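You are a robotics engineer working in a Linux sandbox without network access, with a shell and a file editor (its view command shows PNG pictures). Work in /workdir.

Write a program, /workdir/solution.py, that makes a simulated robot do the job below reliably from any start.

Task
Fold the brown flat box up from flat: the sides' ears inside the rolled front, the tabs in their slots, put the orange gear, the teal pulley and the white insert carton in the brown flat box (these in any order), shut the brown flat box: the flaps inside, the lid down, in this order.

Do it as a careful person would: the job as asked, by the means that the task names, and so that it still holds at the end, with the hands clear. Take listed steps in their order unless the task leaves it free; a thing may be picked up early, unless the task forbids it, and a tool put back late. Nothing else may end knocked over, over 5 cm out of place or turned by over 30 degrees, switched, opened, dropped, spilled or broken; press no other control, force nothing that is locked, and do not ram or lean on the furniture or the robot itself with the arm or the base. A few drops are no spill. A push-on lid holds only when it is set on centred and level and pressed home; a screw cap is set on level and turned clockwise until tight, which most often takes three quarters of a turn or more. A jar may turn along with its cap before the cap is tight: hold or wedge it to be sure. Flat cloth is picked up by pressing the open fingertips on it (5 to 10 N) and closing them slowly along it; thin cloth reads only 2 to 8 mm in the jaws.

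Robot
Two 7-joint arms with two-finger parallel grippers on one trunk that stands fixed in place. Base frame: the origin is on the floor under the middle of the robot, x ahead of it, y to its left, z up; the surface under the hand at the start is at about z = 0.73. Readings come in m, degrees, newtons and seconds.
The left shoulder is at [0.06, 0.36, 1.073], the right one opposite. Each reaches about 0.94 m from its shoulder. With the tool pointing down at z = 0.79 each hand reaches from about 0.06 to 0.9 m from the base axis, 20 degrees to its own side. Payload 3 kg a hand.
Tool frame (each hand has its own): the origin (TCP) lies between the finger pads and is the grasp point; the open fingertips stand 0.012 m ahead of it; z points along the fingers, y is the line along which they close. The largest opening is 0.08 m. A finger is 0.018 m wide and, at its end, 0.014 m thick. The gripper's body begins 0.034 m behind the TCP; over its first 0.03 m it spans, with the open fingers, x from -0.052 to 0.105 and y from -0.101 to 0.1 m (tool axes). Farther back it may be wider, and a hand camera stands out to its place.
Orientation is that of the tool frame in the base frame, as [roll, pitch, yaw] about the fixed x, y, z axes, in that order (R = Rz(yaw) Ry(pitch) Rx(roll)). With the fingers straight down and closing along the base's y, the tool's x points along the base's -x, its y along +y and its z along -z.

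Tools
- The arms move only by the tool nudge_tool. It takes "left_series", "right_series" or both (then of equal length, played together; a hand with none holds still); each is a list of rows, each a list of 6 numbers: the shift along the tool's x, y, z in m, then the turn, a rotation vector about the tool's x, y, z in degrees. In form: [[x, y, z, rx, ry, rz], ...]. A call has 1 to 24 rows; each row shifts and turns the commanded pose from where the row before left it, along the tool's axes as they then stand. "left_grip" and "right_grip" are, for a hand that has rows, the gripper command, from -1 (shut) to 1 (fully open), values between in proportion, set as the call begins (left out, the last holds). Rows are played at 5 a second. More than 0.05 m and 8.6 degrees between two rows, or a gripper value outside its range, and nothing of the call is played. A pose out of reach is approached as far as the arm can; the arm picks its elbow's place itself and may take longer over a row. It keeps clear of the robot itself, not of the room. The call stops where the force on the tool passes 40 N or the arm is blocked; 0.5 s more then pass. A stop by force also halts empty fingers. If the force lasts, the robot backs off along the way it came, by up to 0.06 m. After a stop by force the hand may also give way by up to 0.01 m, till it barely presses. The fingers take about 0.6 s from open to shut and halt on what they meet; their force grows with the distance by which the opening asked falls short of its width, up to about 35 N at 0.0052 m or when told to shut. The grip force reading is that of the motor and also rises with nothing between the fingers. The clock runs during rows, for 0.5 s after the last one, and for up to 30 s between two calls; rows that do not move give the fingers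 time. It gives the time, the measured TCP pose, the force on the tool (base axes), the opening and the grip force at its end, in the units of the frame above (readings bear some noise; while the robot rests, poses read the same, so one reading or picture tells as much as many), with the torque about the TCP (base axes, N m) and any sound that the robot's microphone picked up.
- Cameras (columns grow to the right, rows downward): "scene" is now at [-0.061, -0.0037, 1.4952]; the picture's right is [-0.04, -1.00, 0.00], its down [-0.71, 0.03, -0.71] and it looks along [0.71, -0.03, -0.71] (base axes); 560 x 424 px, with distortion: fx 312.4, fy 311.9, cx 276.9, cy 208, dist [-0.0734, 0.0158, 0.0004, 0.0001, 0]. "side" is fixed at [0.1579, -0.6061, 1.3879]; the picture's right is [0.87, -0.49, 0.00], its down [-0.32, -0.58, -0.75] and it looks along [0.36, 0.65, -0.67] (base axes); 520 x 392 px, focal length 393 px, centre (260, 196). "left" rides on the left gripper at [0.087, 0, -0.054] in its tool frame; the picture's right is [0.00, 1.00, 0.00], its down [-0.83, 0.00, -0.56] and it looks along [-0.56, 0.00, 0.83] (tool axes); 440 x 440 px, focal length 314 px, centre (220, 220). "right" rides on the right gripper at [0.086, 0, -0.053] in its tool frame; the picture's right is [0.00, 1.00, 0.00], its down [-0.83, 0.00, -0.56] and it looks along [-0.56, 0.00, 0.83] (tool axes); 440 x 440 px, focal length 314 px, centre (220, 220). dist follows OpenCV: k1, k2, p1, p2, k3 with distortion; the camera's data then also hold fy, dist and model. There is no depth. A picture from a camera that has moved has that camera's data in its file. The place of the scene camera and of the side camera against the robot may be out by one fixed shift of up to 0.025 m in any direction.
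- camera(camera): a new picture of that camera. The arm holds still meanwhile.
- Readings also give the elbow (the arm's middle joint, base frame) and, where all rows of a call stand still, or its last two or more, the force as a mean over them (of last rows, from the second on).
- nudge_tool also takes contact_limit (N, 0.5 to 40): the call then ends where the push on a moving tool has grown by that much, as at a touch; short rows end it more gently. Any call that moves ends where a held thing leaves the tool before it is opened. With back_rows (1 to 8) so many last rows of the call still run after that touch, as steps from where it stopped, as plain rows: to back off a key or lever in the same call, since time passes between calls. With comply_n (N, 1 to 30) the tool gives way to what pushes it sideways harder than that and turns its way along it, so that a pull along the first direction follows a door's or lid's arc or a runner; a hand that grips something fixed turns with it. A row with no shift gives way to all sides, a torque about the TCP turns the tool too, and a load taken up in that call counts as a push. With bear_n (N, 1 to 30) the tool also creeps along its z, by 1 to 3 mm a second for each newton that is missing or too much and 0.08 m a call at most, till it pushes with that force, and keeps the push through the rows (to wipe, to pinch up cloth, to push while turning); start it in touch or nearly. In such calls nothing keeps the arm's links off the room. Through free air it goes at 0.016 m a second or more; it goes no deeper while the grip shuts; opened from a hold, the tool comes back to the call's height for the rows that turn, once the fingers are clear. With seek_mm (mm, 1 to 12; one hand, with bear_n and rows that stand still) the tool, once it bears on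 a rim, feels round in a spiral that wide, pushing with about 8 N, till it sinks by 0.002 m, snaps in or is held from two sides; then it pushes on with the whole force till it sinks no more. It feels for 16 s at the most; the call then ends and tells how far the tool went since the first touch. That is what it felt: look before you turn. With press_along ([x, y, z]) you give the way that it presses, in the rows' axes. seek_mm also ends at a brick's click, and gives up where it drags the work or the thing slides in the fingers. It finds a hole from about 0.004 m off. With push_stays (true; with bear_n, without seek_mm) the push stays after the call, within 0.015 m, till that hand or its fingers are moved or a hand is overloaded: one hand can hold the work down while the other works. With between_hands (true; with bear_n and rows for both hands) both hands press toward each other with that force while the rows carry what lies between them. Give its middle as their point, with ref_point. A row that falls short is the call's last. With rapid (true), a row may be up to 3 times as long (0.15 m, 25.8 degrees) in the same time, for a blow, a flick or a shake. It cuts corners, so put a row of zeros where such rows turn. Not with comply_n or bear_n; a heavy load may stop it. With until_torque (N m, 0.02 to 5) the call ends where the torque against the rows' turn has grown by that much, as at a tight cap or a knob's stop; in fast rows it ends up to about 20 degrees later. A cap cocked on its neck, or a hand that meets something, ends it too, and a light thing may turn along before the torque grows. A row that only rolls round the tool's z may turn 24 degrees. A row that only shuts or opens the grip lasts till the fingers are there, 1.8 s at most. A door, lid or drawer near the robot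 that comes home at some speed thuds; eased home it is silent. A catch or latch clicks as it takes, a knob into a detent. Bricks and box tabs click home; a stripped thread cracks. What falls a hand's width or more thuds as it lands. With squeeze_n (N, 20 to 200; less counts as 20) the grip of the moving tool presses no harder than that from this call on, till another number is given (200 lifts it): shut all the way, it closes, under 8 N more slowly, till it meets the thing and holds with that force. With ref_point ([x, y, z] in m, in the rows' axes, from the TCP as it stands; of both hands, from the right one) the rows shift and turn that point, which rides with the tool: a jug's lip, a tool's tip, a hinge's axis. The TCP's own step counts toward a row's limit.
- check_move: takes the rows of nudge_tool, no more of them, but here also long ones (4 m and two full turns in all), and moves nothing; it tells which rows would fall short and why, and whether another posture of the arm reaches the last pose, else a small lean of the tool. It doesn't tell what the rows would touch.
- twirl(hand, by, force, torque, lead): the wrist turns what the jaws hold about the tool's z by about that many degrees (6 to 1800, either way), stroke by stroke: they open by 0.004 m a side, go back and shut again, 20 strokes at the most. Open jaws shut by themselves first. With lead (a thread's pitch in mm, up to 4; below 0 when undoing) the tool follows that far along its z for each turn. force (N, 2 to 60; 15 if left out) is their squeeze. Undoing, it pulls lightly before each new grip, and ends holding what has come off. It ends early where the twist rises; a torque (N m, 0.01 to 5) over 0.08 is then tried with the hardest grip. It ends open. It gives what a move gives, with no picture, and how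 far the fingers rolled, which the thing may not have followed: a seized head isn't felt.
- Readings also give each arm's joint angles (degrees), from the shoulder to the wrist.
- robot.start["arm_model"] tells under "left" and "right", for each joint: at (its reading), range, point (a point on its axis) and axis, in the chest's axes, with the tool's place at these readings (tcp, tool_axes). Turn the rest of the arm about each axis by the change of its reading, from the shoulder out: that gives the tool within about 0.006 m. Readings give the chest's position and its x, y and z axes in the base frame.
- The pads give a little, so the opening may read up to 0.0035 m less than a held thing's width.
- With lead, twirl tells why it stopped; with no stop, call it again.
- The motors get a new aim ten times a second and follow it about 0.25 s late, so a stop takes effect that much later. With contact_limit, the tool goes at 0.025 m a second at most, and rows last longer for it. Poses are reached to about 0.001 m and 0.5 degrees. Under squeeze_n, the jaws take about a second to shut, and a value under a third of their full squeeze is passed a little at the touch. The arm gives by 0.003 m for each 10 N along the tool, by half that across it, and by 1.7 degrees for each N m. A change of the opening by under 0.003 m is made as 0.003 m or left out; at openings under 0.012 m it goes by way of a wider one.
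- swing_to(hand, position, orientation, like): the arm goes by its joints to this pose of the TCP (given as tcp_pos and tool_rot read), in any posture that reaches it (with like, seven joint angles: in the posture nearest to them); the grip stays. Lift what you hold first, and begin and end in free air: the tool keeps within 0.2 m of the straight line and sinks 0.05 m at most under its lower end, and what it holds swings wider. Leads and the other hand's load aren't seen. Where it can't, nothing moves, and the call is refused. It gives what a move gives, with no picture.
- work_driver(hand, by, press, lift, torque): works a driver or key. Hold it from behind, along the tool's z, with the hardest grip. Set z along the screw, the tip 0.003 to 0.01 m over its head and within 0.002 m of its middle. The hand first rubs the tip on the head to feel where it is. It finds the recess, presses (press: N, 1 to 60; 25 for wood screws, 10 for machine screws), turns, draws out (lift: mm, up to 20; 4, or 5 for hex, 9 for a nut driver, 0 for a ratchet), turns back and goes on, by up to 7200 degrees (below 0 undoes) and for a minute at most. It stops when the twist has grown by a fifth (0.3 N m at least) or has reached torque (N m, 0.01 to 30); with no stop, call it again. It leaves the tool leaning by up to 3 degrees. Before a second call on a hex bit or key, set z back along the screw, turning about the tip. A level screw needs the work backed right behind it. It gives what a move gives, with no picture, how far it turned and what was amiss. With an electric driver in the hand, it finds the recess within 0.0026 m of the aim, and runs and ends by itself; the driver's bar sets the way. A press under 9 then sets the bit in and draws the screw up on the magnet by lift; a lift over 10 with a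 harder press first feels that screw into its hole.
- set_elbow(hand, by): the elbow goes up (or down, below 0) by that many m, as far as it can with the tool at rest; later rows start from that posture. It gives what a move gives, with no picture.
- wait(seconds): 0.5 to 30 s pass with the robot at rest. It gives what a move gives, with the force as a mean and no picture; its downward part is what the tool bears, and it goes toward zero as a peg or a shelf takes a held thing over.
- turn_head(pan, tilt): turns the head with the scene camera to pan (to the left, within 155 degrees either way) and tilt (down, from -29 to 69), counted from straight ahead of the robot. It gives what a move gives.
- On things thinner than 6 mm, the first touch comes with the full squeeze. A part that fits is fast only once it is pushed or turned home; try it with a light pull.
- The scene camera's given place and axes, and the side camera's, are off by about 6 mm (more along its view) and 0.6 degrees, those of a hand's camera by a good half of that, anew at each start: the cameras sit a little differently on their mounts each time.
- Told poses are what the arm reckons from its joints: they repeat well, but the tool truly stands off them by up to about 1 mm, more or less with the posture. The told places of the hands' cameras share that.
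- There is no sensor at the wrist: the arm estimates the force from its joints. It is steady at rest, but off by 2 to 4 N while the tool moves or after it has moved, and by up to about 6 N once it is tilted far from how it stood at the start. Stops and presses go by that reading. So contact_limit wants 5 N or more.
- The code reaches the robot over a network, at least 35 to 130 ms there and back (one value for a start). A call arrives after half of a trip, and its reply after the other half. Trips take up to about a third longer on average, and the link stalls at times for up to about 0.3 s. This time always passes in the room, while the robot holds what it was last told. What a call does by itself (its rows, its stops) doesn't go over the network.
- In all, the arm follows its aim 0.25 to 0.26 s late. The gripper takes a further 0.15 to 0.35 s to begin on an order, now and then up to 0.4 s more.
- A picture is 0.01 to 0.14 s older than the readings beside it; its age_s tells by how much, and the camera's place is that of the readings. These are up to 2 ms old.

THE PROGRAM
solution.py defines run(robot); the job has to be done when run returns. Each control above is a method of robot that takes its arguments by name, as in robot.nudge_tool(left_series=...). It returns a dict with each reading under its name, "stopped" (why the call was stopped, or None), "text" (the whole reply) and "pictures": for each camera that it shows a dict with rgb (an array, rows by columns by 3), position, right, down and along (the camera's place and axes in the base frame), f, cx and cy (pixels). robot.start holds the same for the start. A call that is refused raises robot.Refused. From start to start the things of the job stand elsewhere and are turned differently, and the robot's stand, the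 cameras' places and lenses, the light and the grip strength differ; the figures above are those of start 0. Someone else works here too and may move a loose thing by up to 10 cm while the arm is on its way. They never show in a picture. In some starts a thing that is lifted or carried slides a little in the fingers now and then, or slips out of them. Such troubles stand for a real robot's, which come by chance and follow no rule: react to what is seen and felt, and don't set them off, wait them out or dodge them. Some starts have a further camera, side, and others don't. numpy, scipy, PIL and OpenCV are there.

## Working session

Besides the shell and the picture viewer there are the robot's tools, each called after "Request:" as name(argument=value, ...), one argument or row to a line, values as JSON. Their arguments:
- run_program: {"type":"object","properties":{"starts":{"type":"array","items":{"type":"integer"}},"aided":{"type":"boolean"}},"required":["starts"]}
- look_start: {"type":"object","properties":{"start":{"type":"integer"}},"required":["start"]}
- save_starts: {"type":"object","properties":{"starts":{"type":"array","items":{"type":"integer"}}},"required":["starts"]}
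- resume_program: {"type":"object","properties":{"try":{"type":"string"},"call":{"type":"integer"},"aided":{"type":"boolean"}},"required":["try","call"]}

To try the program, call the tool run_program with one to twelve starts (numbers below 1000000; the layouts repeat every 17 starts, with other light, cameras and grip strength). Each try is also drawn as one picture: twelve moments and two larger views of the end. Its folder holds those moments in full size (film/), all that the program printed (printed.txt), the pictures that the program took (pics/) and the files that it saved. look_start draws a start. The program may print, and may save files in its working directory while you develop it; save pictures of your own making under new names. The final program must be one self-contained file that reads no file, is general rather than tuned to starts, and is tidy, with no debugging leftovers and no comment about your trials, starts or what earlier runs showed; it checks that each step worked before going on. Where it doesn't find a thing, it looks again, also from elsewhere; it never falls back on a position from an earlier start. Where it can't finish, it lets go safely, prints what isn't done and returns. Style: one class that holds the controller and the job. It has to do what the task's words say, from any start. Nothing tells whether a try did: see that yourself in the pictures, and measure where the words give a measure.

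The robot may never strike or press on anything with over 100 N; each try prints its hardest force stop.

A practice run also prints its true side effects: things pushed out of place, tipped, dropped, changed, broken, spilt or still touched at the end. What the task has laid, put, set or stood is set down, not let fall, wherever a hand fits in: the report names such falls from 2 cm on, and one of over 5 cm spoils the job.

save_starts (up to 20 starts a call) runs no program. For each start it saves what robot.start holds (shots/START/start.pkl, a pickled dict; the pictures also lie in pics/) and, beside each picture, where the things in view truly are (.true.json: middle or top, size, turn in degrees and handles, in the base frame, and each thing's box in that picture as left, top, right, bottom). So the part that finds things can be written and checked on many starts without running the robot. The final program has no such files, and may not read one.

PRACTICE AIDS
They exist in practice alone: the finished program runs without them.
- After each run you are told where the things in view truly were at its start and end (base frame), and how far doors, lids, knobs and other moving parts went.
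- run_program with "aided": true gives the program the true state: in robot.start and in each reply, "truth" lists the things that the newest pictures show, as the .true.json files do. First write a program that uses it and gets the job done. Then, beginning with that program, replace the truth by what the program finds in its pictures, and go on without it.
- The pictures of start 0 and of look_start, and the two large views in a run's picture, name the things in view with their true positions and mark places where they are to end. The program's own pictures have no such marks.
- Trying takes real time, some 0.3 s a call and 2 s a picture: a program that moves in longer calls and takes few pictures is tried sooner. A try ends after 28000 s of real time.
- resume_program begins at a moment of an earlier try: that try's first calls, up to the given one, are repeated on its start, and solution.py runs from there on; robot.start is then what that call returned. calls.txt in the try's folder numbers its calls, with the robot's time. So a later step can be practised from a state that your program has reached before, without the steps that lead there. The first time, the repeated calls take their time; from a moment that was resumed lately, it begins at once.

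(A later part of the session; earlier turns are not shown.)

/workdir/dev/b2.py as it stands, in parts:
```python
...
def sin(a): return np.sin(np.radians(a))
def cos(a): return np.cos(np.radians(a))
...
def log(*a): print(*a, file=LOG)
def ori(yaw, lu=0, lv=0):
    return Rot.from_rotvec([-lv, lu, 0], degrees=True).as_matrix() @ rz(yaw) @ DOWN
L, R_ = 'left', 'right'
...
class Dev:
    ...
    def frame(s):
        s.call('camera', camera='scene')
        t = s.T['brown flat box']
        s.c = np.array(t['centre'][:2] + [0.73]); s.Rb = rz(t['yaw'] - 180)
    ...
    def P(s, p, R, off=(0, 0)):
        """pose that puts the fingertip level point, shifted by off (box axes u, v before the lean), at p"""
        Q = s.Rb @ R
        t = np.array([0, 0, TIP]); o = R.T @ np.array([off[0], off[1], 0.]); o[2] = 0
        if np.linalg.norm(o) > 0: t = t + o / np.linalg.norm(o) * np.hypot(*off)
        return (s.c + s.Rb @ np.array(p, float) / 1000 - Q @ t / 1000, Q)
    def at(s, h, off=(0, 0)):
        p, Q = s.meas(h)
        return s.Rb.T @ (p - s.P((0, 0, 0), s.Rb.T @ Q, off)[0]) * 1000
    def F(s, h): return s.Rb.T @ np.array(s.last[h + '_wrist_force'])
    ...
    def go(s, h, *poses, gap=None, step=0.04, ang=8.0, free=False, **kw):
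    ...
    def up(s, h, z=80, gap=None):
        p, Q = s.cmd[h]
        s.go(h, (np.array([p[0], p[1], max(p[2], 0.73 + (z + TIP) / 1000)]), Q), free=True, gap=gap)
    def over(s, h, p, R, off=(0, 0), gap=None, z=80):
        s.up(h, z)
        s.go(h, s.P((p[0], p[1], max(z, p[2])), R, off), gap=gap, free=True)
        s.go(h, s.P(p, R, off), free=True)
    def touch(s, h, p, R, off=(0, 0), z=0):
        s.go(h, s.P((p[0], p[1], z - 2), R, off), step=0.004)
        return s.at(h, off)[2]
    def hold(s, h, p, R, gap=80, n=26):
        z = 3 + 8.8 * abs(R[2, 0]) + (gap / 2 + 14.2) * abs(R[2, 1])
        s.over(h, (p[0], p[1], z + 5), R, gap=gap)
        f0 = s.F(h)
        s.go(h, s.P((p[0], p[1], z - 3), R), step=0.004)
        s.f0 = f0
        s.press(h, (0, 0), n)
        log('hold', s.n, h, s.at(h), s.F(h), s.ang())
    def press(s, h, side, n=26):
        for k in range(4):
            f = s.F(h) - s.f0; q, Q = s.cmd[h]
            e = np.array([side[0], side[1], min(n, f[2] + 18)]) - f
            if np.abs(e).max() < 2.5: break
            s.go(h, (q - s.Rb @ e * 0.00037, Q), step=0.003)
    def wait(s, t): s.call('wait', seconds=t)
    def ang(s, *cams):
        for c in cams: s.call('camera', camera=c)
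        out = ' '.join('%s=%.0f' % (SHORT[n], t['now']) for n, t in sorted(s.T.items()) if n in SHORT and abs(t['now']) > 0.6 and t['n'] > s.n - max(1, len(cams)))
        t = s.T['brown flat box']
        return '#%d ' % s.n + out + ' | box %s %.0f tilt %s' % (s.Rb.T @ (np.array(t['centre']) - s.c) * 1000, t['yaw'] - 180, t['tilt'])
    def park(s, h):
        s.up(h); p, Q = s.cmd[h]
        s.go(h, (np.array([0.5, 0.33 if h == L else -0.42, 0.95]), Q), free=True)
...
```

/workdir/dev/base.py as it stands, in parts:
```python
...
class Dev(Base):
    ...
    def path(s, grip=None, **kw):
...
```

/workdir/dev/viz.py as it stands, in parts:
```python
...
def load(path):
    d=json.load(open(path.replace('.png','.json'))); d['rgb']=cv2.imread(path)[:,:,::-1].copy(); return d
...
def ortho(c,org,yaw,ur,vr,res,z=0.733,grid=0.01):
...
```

```bash
cd /workdir && ls dev runs | head -100 && cat dev/b2.py
```

```text
dev:
b2.py
base.py
exp1.py
exp2.py
exp3.py
exp4.py
exp5.py
exp6.py
exp7.py
geo.py
last.sh
mont.py
roll1.py
s1.py
t1.py
viz.py

runs:
002_start11
003_start1
004_start11
005_start11
006_start11
007_start11
008_start11
009_start3
010_start3
011_start3
012_start3
013_start3
014_start3
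015_start3
016_start3
017_start3
018_start3
019_start11
020_start11
021_start11
022_start11
023_start11
024_start11
025_start11
026_start11
027_start11
028_start11
029_start11
030_start11
031_start11
import numpy as np, cv2, json, pickle, time
from scipy.spatial.transform import Rotation as Rot
np.set_printoptions(precision=1, suppress=True, linewidth=200)
def rz(a): return Rot.from_euler('z', a, degrees=True).as_matrix()
def sin(a): return np.sin(np.radians(a))
def cos(a): return np.cos(np.radians(a))
DOWN = np.diag([-1., 1., -1.])
LOG = open('log.txt', 'w', buffering=1)
def log(*a): print(*a, file=LOG)
def ori(yaw, lu=0, lv=0):
    return Rot.from_rotvec([-lv, lu, 0], degrees=True).as_matrix() @ rz(yaw) @ DOWN
L, R_ = 'left', 'right'
TIP = 12.4
SHORT = {'back wall':'BW','lid':'LID','right back ear':'nbe','left back ear':'fbe','right front ear':'nfe','left front ear':'ffe','right side':'NS','left side':'FS',
         'right lid wing':'nw','left lid wing':'fw','lid flap':'flap','front wall':'FW','wall top':'WT','inner wall':'IW'}
class Abort(Exception): pass
class Dev:
    def __init__(s, robot):
        s.r = robot; s.last = robot.start; s.n = 0
        s.cmd = {h: s.meas(h) for h in (L, R_)}
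        s.T = {}; s.gap = {h: s.last[h + '_grip_width'] * 1000 for h in (L, R_)}
        s.frame()
    def call(s, name, **kw):
        s.n += 1
        out = getattr(s.r, name)(**kw)
        if name != 'camera': s.last = out
        s.T.update({t['name'].replace('brown flat box ', ''): dict(t, n=s.n) for t in out.get('truth', [])})
        return out
    def frame(s):
        s.call('camera', camera='scene')
        t = s.T['brown flat box']
        s.c = np.array(t['centre'][:2] + [0.73]); s.Rb = rz(t['yaw'] - 180)
    def meas(s, h):
        return (np.array(s.last[h + '_tcp_pos'], float), Rot.from_euler('xyz', s.last[h + '_tool_rot'], degrees=True).as_matrix())
    def P(s, p, R, off=(0, 0)):
        """pose that puts the fingertip level point, shifted by off (box axes u, v before the lean), at p"""
        Q = s.Rb @ R
        t = np.array([0, 0, TIP]); o = R.T @ np.array([off[0], off[1], 0.]); o[2] = 0
        if np.linalg.norm(o) > 0: t = t + o / np.linalg.norm(o) * np.hypot(*off)
        return (s.c + s.Rb @ np.array(p, float) / 1000 - Q @ t / 1000, Q)
    def at(s, h, off=(0, 0)):
        p, Q = s.meas(h)
        return s.Rb.T @ (p - s.P((0, 0, 0), s.Rb.T @ Q, off)[0]) * 1000
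    def F(s, h): return s.Rb.T @ np.array(s.last[h + '_wrist_force'])
    def dense(s, start, poses, step, ang):
        out = []; p, R = start
        for q, Q in poses:
            v = Rot.from_matrix(R.T @ Q).as_rotvec()
            n = max(1, int(np.ceil(np.linalg.norm(q - p) / step)), int(np.ceil(np.degrees(np.linalg.norm(v)) / ang)))
            out += [(p + (q - p) * k / n, R @ Rot.from_rotvec(v * k / n).as_matrix()) for k in range(1, n + 1)]
            p, R = q, Q
        return out
    def rows(s, start, poses):
        out = []; p, R = start
        for q, Q in poses:
            out.append(list(R.T @ (q - p)) + list(Rot.from_matrix(R.T @ Q).as_rotvec(degrees=True))); p, R = q, Q
        return out
    def go(s, h, *poses, gap=None, step=0.04, ang=8.0, free=False, **kw):
        path = s.dense(s.cmd[h], poses, step, ang)
        if gap is not None: kw[h + '_grip'] = float(np.clip(gap / 40 - 1, -1, 1)); s.gap[h] = gap
        for i in range(0, len(path), 24):
            s.call('nudge_tool', **{h + '_series': s.rows(s.cmd[h], path[i:i + 24])}, **kw)
            s.cmd[h] = path[i:i + 24][-1]
            why = s.last['stopped']; short = [k for k in s.last if 'out of reach' in k]
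            for k in short: log('SHORT', s.n, k[:5], s.last[k])
            if why and 'as was asked' not in why: log('STOP', s.n, why[:150])
            if short or (why and 'as was asked' not in why): raise Abort()
            if why:
                s.cmd[h] = s.meas(h); return False
        if free: s.cmd[h] = s.meas(h)
        return True
    def jaws(s, h, gap, **kw):
        s.go(h, s.cmd[h], gap=gap, **kw)
    def up(s, h, z=80, gap=None):
        p, Q = s.cmd[h]
        s.go(h, (np.array([p[0], p[1], max(p[2], 0.73 + (z + TIP) / 1000)]), Q), free=True, gap=gap)
    def over(s, h, p, R, off=(0, 0), gap=None, z=80):
        s.up(h, z)
        s.go(h, s.P((p[0], p[1], max(z, p[2])), R, off), gap=gap, free=True)
        s.go(h, s.P(p, R, off), free=True)
    def touch(s, h, p, R, off=(0, 0), z=0):
        s.go(h, s.P((p[0], p[1], z - 2), R, off), step=0.004)
        return s.at(h, off)[2]
    def hold(s, h, p, R, gap=80, n=26):
        z = 3 + 8.8 * abs(R[2, 0]) + (gap / 2 + 14.2) * abs(R[2, 1])
        s.over(h, (p[0], p[1], z + 5), R, gap=gap)
        f0 = s.F(h)
        s.go(h, s.P((p[0], p[1], z - 3), R), step=0.004)
        s.f0 = f0
        s.press(h, (0, 0), n)
        log('hold', s.n, h, s.at(h), s.F(h), s.ang())
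    def press(s, h, side, n=26):
        for k in range(4):
            f = s.F(h) - s.f0; q, Q = s.cmd[h]
            e = np.array([side[0], side[1], min(n, f[2] + 18)]) - f
            if np.abs(e).max() < 2.5: break
            s.go(h, (q - s.Rb @ e * 0.00037, Q), step=0.003)
    def wait(s, t): s.call('wait', seconds=t)
    def ang(s, *cams):
        for c in cams: s.call('camera', camera=c)
        out = ' '.join('%s=%.0f' % (SHORT[n], t['now']) for n, t in sorted(s.T.items()) if n in SHORT and abs(t['now']) > 0.6 and t['n'] > s.n - max(1, len(cams)))
        t = s.T['brown flat box']
        return '#%d ' % s.n + out + ' | box %s %.0f tilt %s' % (s.Rb.T @ (np.array(t['centre']) - s.c) * 1000, t['yaw'] - 180, t['tilt'])
    def park(s, h):
        s.up(h); p, Q = s.cmd[h]
        s.go(h, (np.array([0.5, 0.33 if h == L else -0.42, 0.95]), Q), free=True)
def run(robot):
    b = Job(robot)
    try: b.main()
    except Abort: log('ABORT', b.ang('scene', 'left', 'right', 'side'))
```

```bash
cd /workdir && cat dev/s1.py dev/roll1.py dev/t1.py dev/last.sh; tail -n 12 runs/031_start11/calls.txt | cut -c1-200
```

```text
class Job(Dev):
    def lift(b, h, hinge, out, length, yaw, tops=(40, 50)):
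        out = np.array(out, float); hinge = np.array(hinge, float)
        R = ori(yaw, *(2.5 * out)); off = 40 * out
        def p(d, z): return b.P((*(hinge + out * d), z), R, off)
        def d(): return (b.at(h, off)[:2] - hinge) @ out
        b.over(h, (*(hinge + out * (length + 7)), 9), R, off, gap=80)
        z0 = b.touch(h, hinge + out * (length + 7), R, off)
        o = L if h == R_ else R_
        for k, top in enumerate(tops):
            b.go(h, p(length - 2.5, z0), step=0.003)
            e = d() - length; f = b.F(h); hinge = hinge + out * e
            if k == 0: b.press(o, -7 * out)
            r = length - 5.5
            b.go(h, p(r, z0), step=0.001); f = b.F(h)
            b.go(h, *[p(r * cos(a), z0 + r * sin(a)) for a in np.linspace(0, top, 25)[1:]]); log(' lift', top, '%.1f %.1f' % (z0, e), f, b.at(h, off), b.F(h), b.F(o), b.ang())
            b.go(h, p(length + 9, r * sin(top)), p(length + 9, z0 + 3), step=0.01, free=True); log(' released', b.ang())
    def side(b, sg, h=R_, V=-72, top=145):
        R = ori(90, 2.5 * sg, 0); off = (40 * sg, 0)
        b.over(h, (146 * sg, V, 4), R, off, gap=80)
        def push(a):
            if a <= 90: return b.P((sg * (86.5 + 50.5 * cos(a) + 1.5 * sin(a) - 1), V, max(4, 1.5 + 50.5 * sin(a) - 1.5 * cos(a) - 10)), R, off)
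            return b.P((sg * (86.5 + 41 * cos(a) + 1.5 * sin(a) - 1), V, 1.5 + 41 * sin(a) - 1.5 * cos(a)), R, off)
        b.go(h, *[push(a) for a in range(15, top + 1, 10)]); log(' push', b.at(h, off), b.F(h), b.ang())
        b.wait(8)
        b.go(h, *[push(a) for a in range(top - 5, 59, -10)], free=True); log('side done', b.ang('scene'))
    def ear(b, h, su, sv, top=148):
        yaw0 = {(L, 1): -90, (L, -1): 90, (R_, 1): 90, (R_, -1): -90}[h, su] + (0 if h == L else 0)
        def p(a, r=40, z=30): return b.P((su * (87.5 - r * sin(a)), sv * (83.2 + r * cos(a)), z), ori(yaw0 + su * sv * a))
        b.over(h, (su * 95, sv * 123, 30), ori(yaw0), gap=50)
        b.go(h, p(0)); b.jaws(h, 0, squeeze_n=20); log(' grip', b.at(h), b.F(h), b.last[h + '_grip_width'], b.last[h + '_grip_force'], b.ang())
        b.go(h, *[p(a) for a in np.linspace(0, top, 20)[1:]]); log(' ear', b.at(h), b.F(h), b.ang())
        b.wait(7)
        b.go(h, *[p(a) for a in np.linspace(top, 86, 9)[1:]])
        b.jaws(h, 24); b.up(h); log('ear done', b.ang('scene'))
    def roll(b, h=L):
        R = ori(0)
        def p(pad, z, gap): return b.P((0, pad + gap / 2, z), R)     # pad: the inner finger's pad
        g = 56
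        b.over(h, (0, 204 + 14 + g / 2, 8), R, gap=g)
        for v, z in ((188, 8), (178, 26), (160, 50), (125, 72), (90, 75), (55, 73), (37, 66), (35, 56), (35, 42)):
            b.go(h, p(v + 14, z, g), step=0.01); log(' roll', v, z, b.at(h), b.F(h), b.ang())
        for phi in (25, 45, 60, 72, 82, 90):
            pad, z = 80.1 - 36 * cos(phi) - 1.5 * sin(phi), 52.7 - 36 * sin(phi) + 1.5 * cos(phi)
            g = 89 - pad if phi < 90 else 7
            b.go(h, p(pad, z, g), gap=g, step=0.004); log(' pinch', phi, b.at(h), b.F(h), b.last[h + '_grip_width'], b.last[h + '_grip_force'], b.ang(), [k + str(b.last[k]) for k in b.last if 'sound' in k or 'hear' in k])
        log(b.last['text'])
    def main(b):
        b.park(R_)
        b.hold(L, (0, 20), ori(-90, 0, 25))
        b.lift(R_, (-86.5, -38), (-1, 0), 50.5, 90, (32, 60))
        b.lift(R_, (86.5, -38), (1, 0), 50.5, 90, (32, 60))
        b.over(R_, (100, -150, 80), ori(90))
        b.hold(L, (0, 172), ori(-90, 0, 15))
        b.frame()
        b.side(1, V=20); b.side(-1, V=20)
        b.frame()
        b.ear(R_, 1, -1); b.ear(R_, -1, -1)
        b.hold(R_, (0, -185), ori(90, 0, -15))
        b.frame()
        b.ear(L, 1, 1); b.ear(L, -1, 1)
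        b.frame(); b.lift(L, (0, 141), (0, 1), 53.5, 0, (32, 60))
        b.frame(); b.roll()
        log('end', b.ang('scene', 'left', 'right', 'side'))
class Job(Dev):
    def main(b, h=L):
        def p(pad, z, gap, lean=0): return b.P((0, pad, z), ori(0, 0, lean), (0, -gap / 2))     # pad: the inner finger's pad
        def st(*t): log(*t, b.at(h, (0, -g / 2)), b.F(h), '%.1f %.0f' % (b.last[h + '_grip_width'] * 1000, b.last[h + '_grip_force']), b.ang()[:90], [k + str(b.last[k]) for k in b.last if 'sound' in k or 'hear' in k])
        g = 52
        b.over(h, (0, 204 + 14 + g / 2, 8), ori(0), gap=g)
        b.go(h, p(202, 8, g), p(192, 26, g), p(174, 50, g), p(139, 72, g, 10), p(104, 76, g, 15), step=0.008); st('a')
        for v, z in ((70, 74), (55, 70), (42, 63), (47, 63), (50, 63), (50, 57), (50.5, 51), (51.5, 45), (53, 40)):
            b.go(h, p(v, z, g, 15), step=0.004); st('roll', v, z)
        for phi, lean in ((35, 12), (50, 8), (62, 4), (72, 0), (82, 0), (90, 0)):
            pad, z = 80.1 - 33 * cos(phi) - 1.5 * sin(phi), 54 - 33 * sin(phi) + 1.5 * cos(phi)
            g = 90 - pad if phi < 90 else 7
            b.go(h, p(pad, z, g, lean), gap=g, step=0.003); st(' pinch', phi)
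        log(b.last['text'][:600])
        log('end', b.ang('scene', 'left', 'right', 'side'))
class Job(Dev):
    def main(b, h=L):
        def st(*t): log(*t, b.at(h), b.F(h), '%.1f %.0f' % (b.last[h + '_grip_width'] * 1000, b.last[h + '_grip_force']), b.ang()[:90], [k + str(b.last[k]) for k in b.last if k[:4] not in ('left','righ','ches','stop','text','time','trut','pict','head')])
        b.jaws(h, 14); st('14')
        for z in (16, 12, 9, 6, 3, 0):
            b.go(h, b.P((0, 82, z), ori(0)), step=0.002); st('down', z)
        b.jaws(h, 0, squeeze_n=20); st('20')
        b.jaws(h, 0, squeeze_n=200); st('35')
        b.jaws(h, 16); st('open')
        b.go(h, b.P((0, 82, 14), ori(0)), step=0.004); st('up')
        b.jaws(h, 30); st('open')
        log('end', b.ang('scene', 'left', 'right', 'side'))
#!/bin/bash
d=$(ls -d /workdir/runs/* | tail -${1:-1}); for x in $d; do echo $x; cut -c1-220 $x/log.txt; done
156 286.2 s nudge_tool
157 287.6 s nudge_tool
158 288.6 s nudge_tool
159 289.6 s nudge_tool
160 291.2 s nudge_tool
161 292.4 s nudge_tool
162 293.7 s nudge_tool
163 294.7 s nudge_tool
164 294.8 s camera
165 294.9 s camera
166 295.0 s camera
167 295.1 s camera
```

```bash
cd /workdir && ls runs/031_start11 runs/031_start11/pics | head -40; cat runs/031_start11/log.txt | cut -c1-200; cat dev/viz.py dev/mont.py; python3 dev/mont.py v/m.png $(ls runs/031_start11/pics/*.png | tail -4)
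```

```text
runs/031_start11:
calls.txt
film
film.png
log.txt
pics
printed.txt
solution.py

runs/031_start11/pics:
184_scene.json
184_scene.png
198_scene.json
198_scene.png
199_left.json
199_left.png
200_right.json
200_right.png
201_side.json
201_side.png
14 [ 0.  81.8 22.7] [ 1.8 -1.3 -0.6] 12.6 7 #2 FW=90 IW=123 fbe=86 nbe=86 nfe=90 NS=88 WT=49 | box [0. 0. 2.] -353 tilt 0 []
down 16 [-1.  82.  14.6] [ 1.8 -0.4  2.6] 15.5 1 #3 FW=90 IW=120 fbe=86 nbe=86 nfe=90 NS=88 WT=51 | box [0. 0. 2.] -353 tilt 0 []
down 12 [-1.  81.5 11.3] [ 2.  -1.   3.4] 15.5 1 #4 FW=90 IW=120 fbe=86 nbe=86 nfe=90 NS=88 WT=51 | box [0. 0. 2.] -353 tilt 0 []
down 9 [-0.7 81.3 11.2] [-1.   1.3 10.2] 15.4 1 #5 FW=90 IW=120 fbe=86 FS=88 nfe=90 NS=88 WT=51 | box [0. 0. 2.] -353 tilt 0 []
down 6 [-0.4 83.9 10.7] [-4.9  7.4 16.6] 9.2 17 #6 BW=-2 FW=90 IW=121 fbe=86 LID=1 nbe=86 nfe=90 NS=88 WT=58 | box [0. 0. 2.] -353 tilt 0 []
down 3 [-0.1 82.   9.6] [-6.8  5.7 20.3] 14.5 0 #7 FW=90 IW=106 fbe=86 nbe=86 nfe=90 NS=88 WT=69 | box [0. 0. 1.] -353 tilt 0 []
down 0 [ 0.  81.9  9.5] [-9.7  7.6 26.3] 14.4 0 #8 FW=90 IW=105 fbe=86 nbe=86 nfe=90 NS=88 WT=69 | box [0. 0. 1.] -353 tilt 0 []
20 [-0.  81.7  9.5] [-9.4  8.3 27.3] 12.6 17 #9 FW=90 IW=106 fbe=86 nbe=86 nfe=90 NS=88 WT=69 | box [0. 0. 1.] -353 tilt 0 []
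35 [ 0.2 83.9  9.4] [-9.9 10.8 28.6] 9.2 37 #10 FW=90 IW=108 fbe=86 nbe=86 nfe=90 NS=88 WT=72 | box [0. 0. 2.] -353 tilt 0 []
open [ 0.2 82.4  8.2] [-8.1  7.3 25.5] 16.2 0 #11 FW=91 IW=97 fbe=86 nbe=86 nfe=90 NS=89 WT=82 | box [0. 0. 1.] -353 tilt 0 ['heardclick, click']
up [-0.9 82.1 11.5] [ 0.3  1.6 -0.3] 16.2 0 #12 FW=90 IW=97 fbe=86 nbe=86 nfe=90 NS=89 WT=82 | box [0. 0. 2.] -353 tilt 0 []
open [-1.2 82.2 11.9] [ 0.4  1.1 -0.6] 30.2 0 #13 FW=90 IW=97 fbe=86 nbe=86 nfe=90 NS=89 WT=82 | box [0. 0. 2.] -353 tilt 0 []
end #17 FW=90 IW=97 fbe=86 nbe=86 nfe=90 NS=89 WT=82 | box [0. 0. 2.] -353 tilt 0
import numpy as np, cv2, json, glob
from scipy.spatial.transform import Rotation as Rot
def rz(a): return Rot.from_euler('z', a, degrees=True).as_matrix()
def load(path):
    d=json.load(open(path.replace('.png','.json'))); d['rgb']=cv2.imread(path)[:,:,::-1].copy(); return d
def project(c,P):
    d=P-np.array(c['position'])
    z=d@np.array(c['along']); x=d@np.array(c['right'])/z; y=d@np.array(c['down'])/z
    if 'dist' in c:
        k1,k2,p1,p2,k3=c['dist']; r=x*x+y*y; g=1+k1*r+k2*r*r+k3*r**3
        x,y=x*g+2*p1*x*y+p2*(r+2*x*x), y*g+p1*(r+2*y*y)+2*p2*x*y
    u=c['cx']+c['f']*x; v=c['cy']+c.get('fy',c['f'])*y
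    return np.stack([np.where(z>0,u,-1e4),v],-1)
def ortho(c,org,yaw,ur,vr,res,z=0.733,grid=0.01):
    # picture: up=+u, left=+v
    us=np.arange(ur[1],ur[0],-res); vs=np.arange(vr[1],vr[0],-res)
    U,V=np.meshgrid(us,vs,indexing='ij')
    P=np.stack([U,V,0*U],-1)@rz(yaw).T+np.array([org[0],org[1],z])
    m=project(c,P).astype(np.float32)-0.5
    im=cv2.remap(c['rgb'],m[...,0],m[...,1],cv2.INTER_CUBIC)[:,:,::-1].copy()
    if grid:
        for u in np.arange(np.ceil(ur[0]/grid)*grid,ur[1],grid):
            r=int(round((ur[1]-u)/res))
            if int(round(u/grid))%2==0: cv2.putText(im,'%d'%round(u*1000),(0,r+4),0,0.4,(0,255,255),1)
            for v in np.arange(np.ceil(vr[0]/grid)*grid,vr[1],grid):
                q=int(round((vr[1]-v)/res)); cv2.circle(im,(q,r),1 if int(round(u/grid))%5==0 and int(round(v/grid))%5==0 else 0,(255,0,0),-1)
        for v in np.arange(np.ceil(vr[0]/grid)*grid,vr[1],grid):
            if int(round(v/grid))%2==0: cv2.putText(im,'%d'%round(v*1000),(int((vr[1]-v)/res)-12,12),0,0.4,(0,255,255),1)
    return im
import sys,cv2,numpy as np,glob
out=sys.argv[1]; ims=[cv2.imread(f) for f in sys.argv[2:]]
H=max(i.shape[0] for i in ims); W=max(i.shape[1] for i in ims)
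ims=[cv2.copyMakeBorder(i,0,H-i.shape[0],0,W-i.shape[1],0) for i in ims]
n=min(3,len(ims)) if len(ims)!=4 else 2
while len(ims)%n: ims.append(ims[0]*0)
cv2.imwrite(out,np.vstack([np.hstack(ims[i:i+n]) for i in range(0,len(ims),n)]))
```

View /workdir/v/m.png

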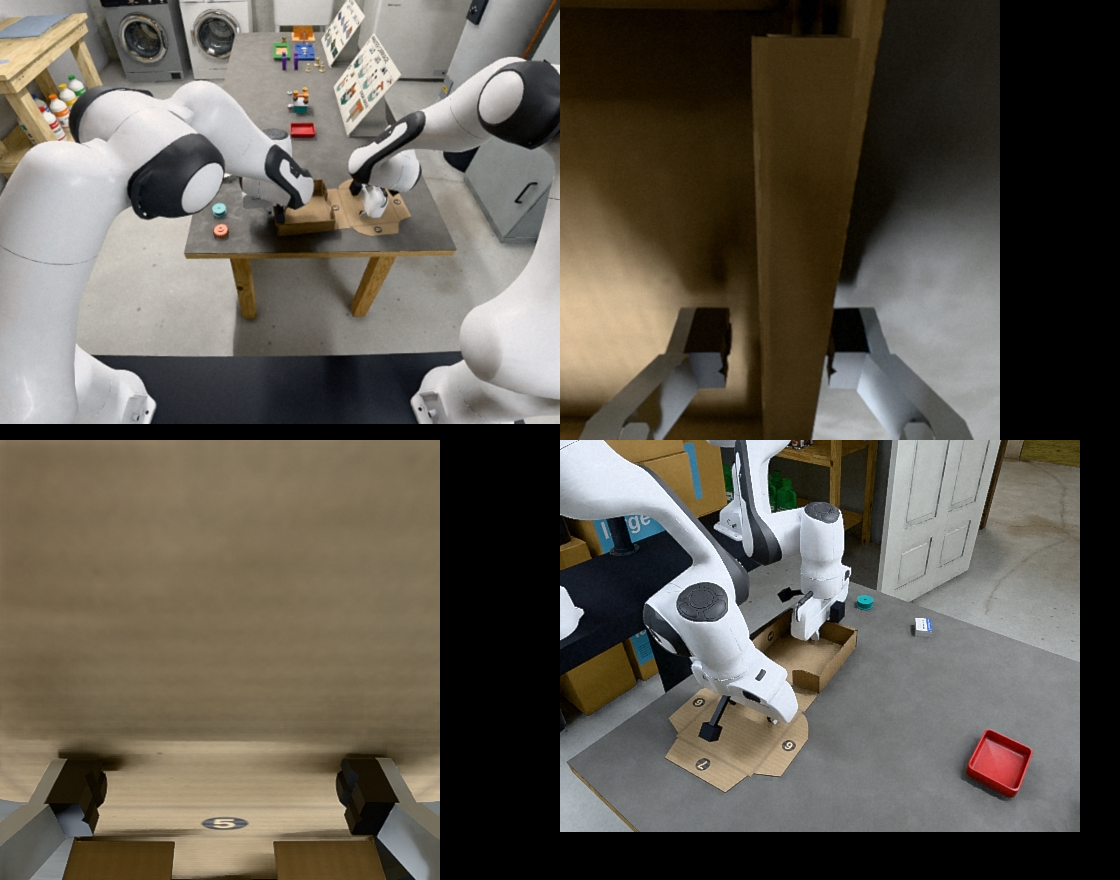

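View /workdir/start0/pics/000_scene.png

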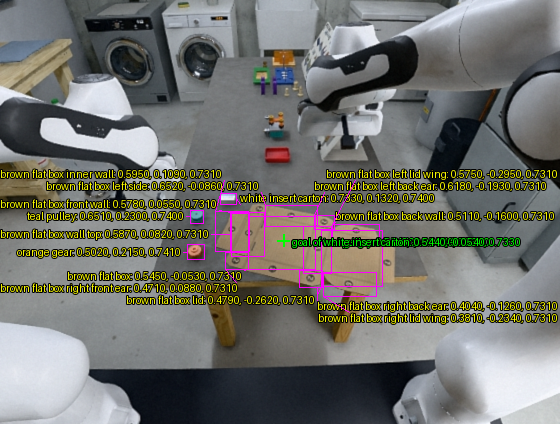

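```bash
cd /workdir && ls shots/11 shots/11/pics; python3 -c "
import json
d=json.load(open('shots/11/pics/000_scene.true.json'))
for t in (d if isinstance(d,list) else d.get('things',d)): print(t)
"; cat dev/geo.py | head -60
```

```text
shots/11:
pics
start.pkl

shots/11/pics:
000_left.json
000_left.png
000_left.true.json
000_right.json
000_right.png
000_right.true.json
000_scene.json
000_scene.png
000_scene.true.json
000_side.json
000_side.png
000_side.true.json
{'name': 'brown flat box', 'centre': [0.605, -0.07, 0.731], 'size': [0.173, 0.173, 0.003], 'yaw': -174.0, 'tilt': 0, 'foot_top_z': [0.73, 0.733], 'box': [272, 190, 335, 235]}
{'name': 'orange gear', 'centre': [0.524, 0.178, 0.741], 'size': [0.047, 0.047, 0.022], 'yaw': 11.0, 'tilt': 0, 'foot_top_z': [0.73, 0.752], 'box': [213, 224, 229, 239]}
{'name': 'brown flat box inside', 'top': [0.605, -0.072, 0.733], 'size': [0.146, 0.136], 'yaw': -174.0}
{'name': 'teal pulley', 'centre': [0.607, 0.193, 0.74], 'size': [0.042, 0.042, 0.02], 'yaw': 3.0, 'tilt': 0, 'foot_top_z': [0.73, 0.75], 'box': [212, 204, 226, 217]}
{'name': 'white insert carton', 'centre': [0.776, 0.18, 0.74], 'size': [0.05, 0.036, 0.02], 'yaw': -62.0, 'tilt': 0, 'foot_top_z': [0.73, 0.75], 'box': [220, 167, 237, 181]}
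{'name': 'brown flat box back wall', 'centre': [0.617, -0.182, 0.731], 'moves': 'turns', 'axis': [-0.99, -0.11, 0.0], 'pivot': [0.614, -0.156, 0.731], 'now': -0.0, 'shut_open': [90.0, 0.0], 'box': [323, 189, 351, 230]}
{'name': 'brown flat box right back ear', 'centre': [0.506, -0.194, 0.731], 'handles': [[0.513, -0.215, 0.731]], 'moves': 'turns', 'axis': [-0.99, -0.11, 0.0], 'pivot': [0.502, -0.165, 0.731], 'now': 0.0, 'shut_open': [90.0, 0.0], 'box': [334, 229, 356, 243]}
{'name': 'brown flat box right side', 'centre': [0.493, -0.083, 0.731], 'moves': 'turns', 'axis': [-0.11, 0.99, 0.0], 'pivot': [0.519, -0.08, 0.731], 'now': 0.0, 'shut_open': [90.0, 0.0], 'box': [279, 230, 338, 250]}
{'name': 'brown flat box lid', 'centre': [0.629, -0.288, 0.731], 'moves': 'turns', 'axis': [-0.99, -0.11, 0.0], 'pivot': [0.62, -0.207, 0.731], 'now': 0.0, 'shut_open': [90.0, 0.0], 'box': [338, 185, 401, 227]}
{'name': 'brown flat box right lid wing', 'centre': [0.528, -0.303, 0.731], 'handles': [[0.514, -0.316, 0.731]], 'moves': 'turns', 'axis': [-0.11, 0.99, 0.0], 'pivot': [0.548, -0.297, 0.731], 'now': 0.0, 'shut_open': [90.0, 0.0], 'box': [353, 222, 399, 237]}
{'name': 'brown flat box left back ear', 'centre': [0.729, -0.169, 0.731], 'handles': [[0.721, -0.192, 0.731]], 'moves': 'turns', 'axis': [-0.99, -0.11, 0.0], 'pivot': [0.726, -0.141, 0.731], 'now': 0.0, 'shut_open': [90.0, 0.0], 'box': [319, 180, 338, 189]}
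{'name': 'brown flat box left side', 'centre': [0.716, -0.058, 0.731], 'moves': 'turns', 'axis': [0.11, -0.99, 0.0], 'pivot': [0.691, -0.061, 0.731], 'now': 0.0, 'shut_open': [90.0, 0.0], 'box': [272, 180, 322, 195]}
{'name': 'brown flat box left lid wing', 'centre': [0.731, -0.28, 0.731], 'handles': [[0.747, -0.29, 0.731]], 'moves': 'turns', 'axis': [0.11, -0.99, 0.0], 'pivot': [0.711, -0.279, 0.731], 'now': 0.0, 'shut_open': [90.0, 0.0], 'box': [339, 178, 382, 190]}
{'name': 'brown flat box front wall', 'centre': [0.593, 0.041, 0.731], 'moves': 'turns', 'axis': [0.99, 0.11, 0.0], 'pivot': [0.595, 0.016, 0.731], 'now': -0.0, 'shut_open': [90.0, 0.0], 'box': [256, 194, 279, 238]}
{'name': 'brown flat box inner wall', 'centre': [0.586, 0.098, 0.731], 'handles': [[0.584, 0.115, 0.731]], 'moves': 'turns', 'axis': [0.99, 0.11, 0.0], 'pivot': [0.589, 0.073, 0.731], 'now': -0.0, 'shut_open': [90.0, 0.0], 'box': [240, 196, 259, 238]}
{'name': 'brown flat box right front ear', 'centre': [0.481, 0.029, 0.731], 'handles': [[0.483, 0.052, 0.731]], 'moves': 'turns', 'axis': [0.99, 0.11, 0.0], 'pivot': [0.484, 0.0, 0.731], 'now': -0.0, 'shut_open': [90.0, 0.0], 'box': [259, 236, 281, 251]}
import json,numpy as np,collections
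acc=collections.defaultdict(list)
for s in range(17):
    T={}
    for c in ['scene','left','right','side']:
        d=json.load(open(f'shots/{s}/pics/000_{c}.true.json'))
        for x in d['things']: T[x['name'].replace('brown flat box ','')]=x
    c=np.array(T['brown flat box']['centre'])
    far=T.get('lid',T.get('back wall'))
    d=c-np.array(far['centre'])
    if 'inner wall' in T: d=np.array(T['inner wall']['centre'])-np.array(far['centre'])
    v=d/np.linalg.norm(d); u=np.array([v[1],-v[0],0]); R=np.array([u,v,[0,0,1]])
    for n,x in T.items():
        if 'pivot' in x:
            acc[n].append(np.r_[R@(np.array(x['centre'])-c),R@(np.array(x['pivot'])-c),R@np.array(x['axis'])/1000, R@(np.array(x.get('handles',[c])[0])-c)])
    acc['inside'].append(np.r_[R@(np.array(T['inside']['top'])-c),np.zeros(9)])
np.set_printoptions(precision=1,suppress=True,linewidth=200)
for n,a in acc.items(): print('%-16s'%n,len(a),np.mean(a,0)*1000)
```

```bash
cd /workdir
python3 - <<'E'
import sys; sys.path.insert(0,'dev')
from viz import *
import pickle
c=load('shots/11/pics/000_side.png')
im=ortho(c,(0.605,-0.07),6,(-0.14,0.14),(-0.36,-0.07),0.0004)
cv2.imwrite('v/o.png',im)
E
cat > dev/t2.py <<'E'
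class Job(Dev):
    def lift(b, h, hinge, out, length, yaw, tops=(32, 60), gap=80):
        out = np.array(out, float); hinge = np.array(hinge, float)
        R = ori(yaw, *(2.5 * 80 / gap * out)); off = gap / 2 * out
        def p(d, z): return b.P((*(hinge + out * d), z), R, off)
        def d(): return (b.at(h, off)[:2] - hinge) @ out
        b.over(h, (*(hinge + out * (length + 7)), 9), R, off, gap=gap)
        z0 = b.touch(h, hinge + out * (length + 7), R, off)
        o = L if h == R_ else R_
        for k, top in enumerate(tops):
            b.go(h, p(length - 2.5, z0), step=0.003)
            e = d() - length; f = b.F(h); hinge = hinge + out * e
            if k == 0: b.press(o, -7 * out)
            r = length - 5.5
            b.go(h, p(r, z0), step=0.001); f = b.F(h)
            b.go(h, *[p(r * cos(a), z0 + r * sin(a)) for a in np.linspace(0, top, 25)[1:]]); log(' lift', top, '%.1f %.1f' % (z0, e), f, b.at(h, off), b.F(h), b.F(o), b.ang())
            b.go(h, p(length + 9, r * sin(top)), p(length + 9, z0 + 3), step=0.01, free=True); log(' released', b.ang())
    def fold(b, h, hinge, out, length, yaw, top, gap=80):
        out = np.array(out, float); hinge = np.array(hinge, float)
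        R = ori(yaw, *(2.5 * out)); off = gap / 2 * out
        def p(d, z): return b.P((*(hinge + out * d), z), R, off)
        b.go(h, p(length + 9, 4))
        def push(a):
            if a <= 90: return p(length * cos(a) + 1.5 * sin(a) - 1, max(4, 1.5 + length * sin(a) - 1.5 * cos(a) - 10))
            r = length - 9
            return p(r * cos(a) + 1.5 * sin(a) - 1, 1.5 + r * sin(a) - 1.5 * cos(a))
        b.go(h, *[push(a) for a in np.linspace(15, top, 20)]); log(' push', b.at(h, off), b.F(h), b.ang())
        b.wait(8)
        b.go(h, *[push(a) for a in np.linspace(top - 5, 70, 9)], free=True); b.up(h); log('fold done', b.ang('scene'))
    def main(b):
        b.up(L); b.up(R_); b.park(R_); b.frame()
        b.hold(L, (0, -155), ori(-90, 0, 25), gap=60)
        for sg in (-1, 1):
            b.frame()
            b.lift(R_, (82 * sg, -215), (sg, 0), 40, 90)
            b.fold(R_, (82 * sg, -215), (sg, 0), 40, 90, 158)
        log('end', b.ang('scene', 'left', 'right', 'side'))
E
cat dev/b2.py dev/t2.py > solution.py
```

```text
(no output)
```

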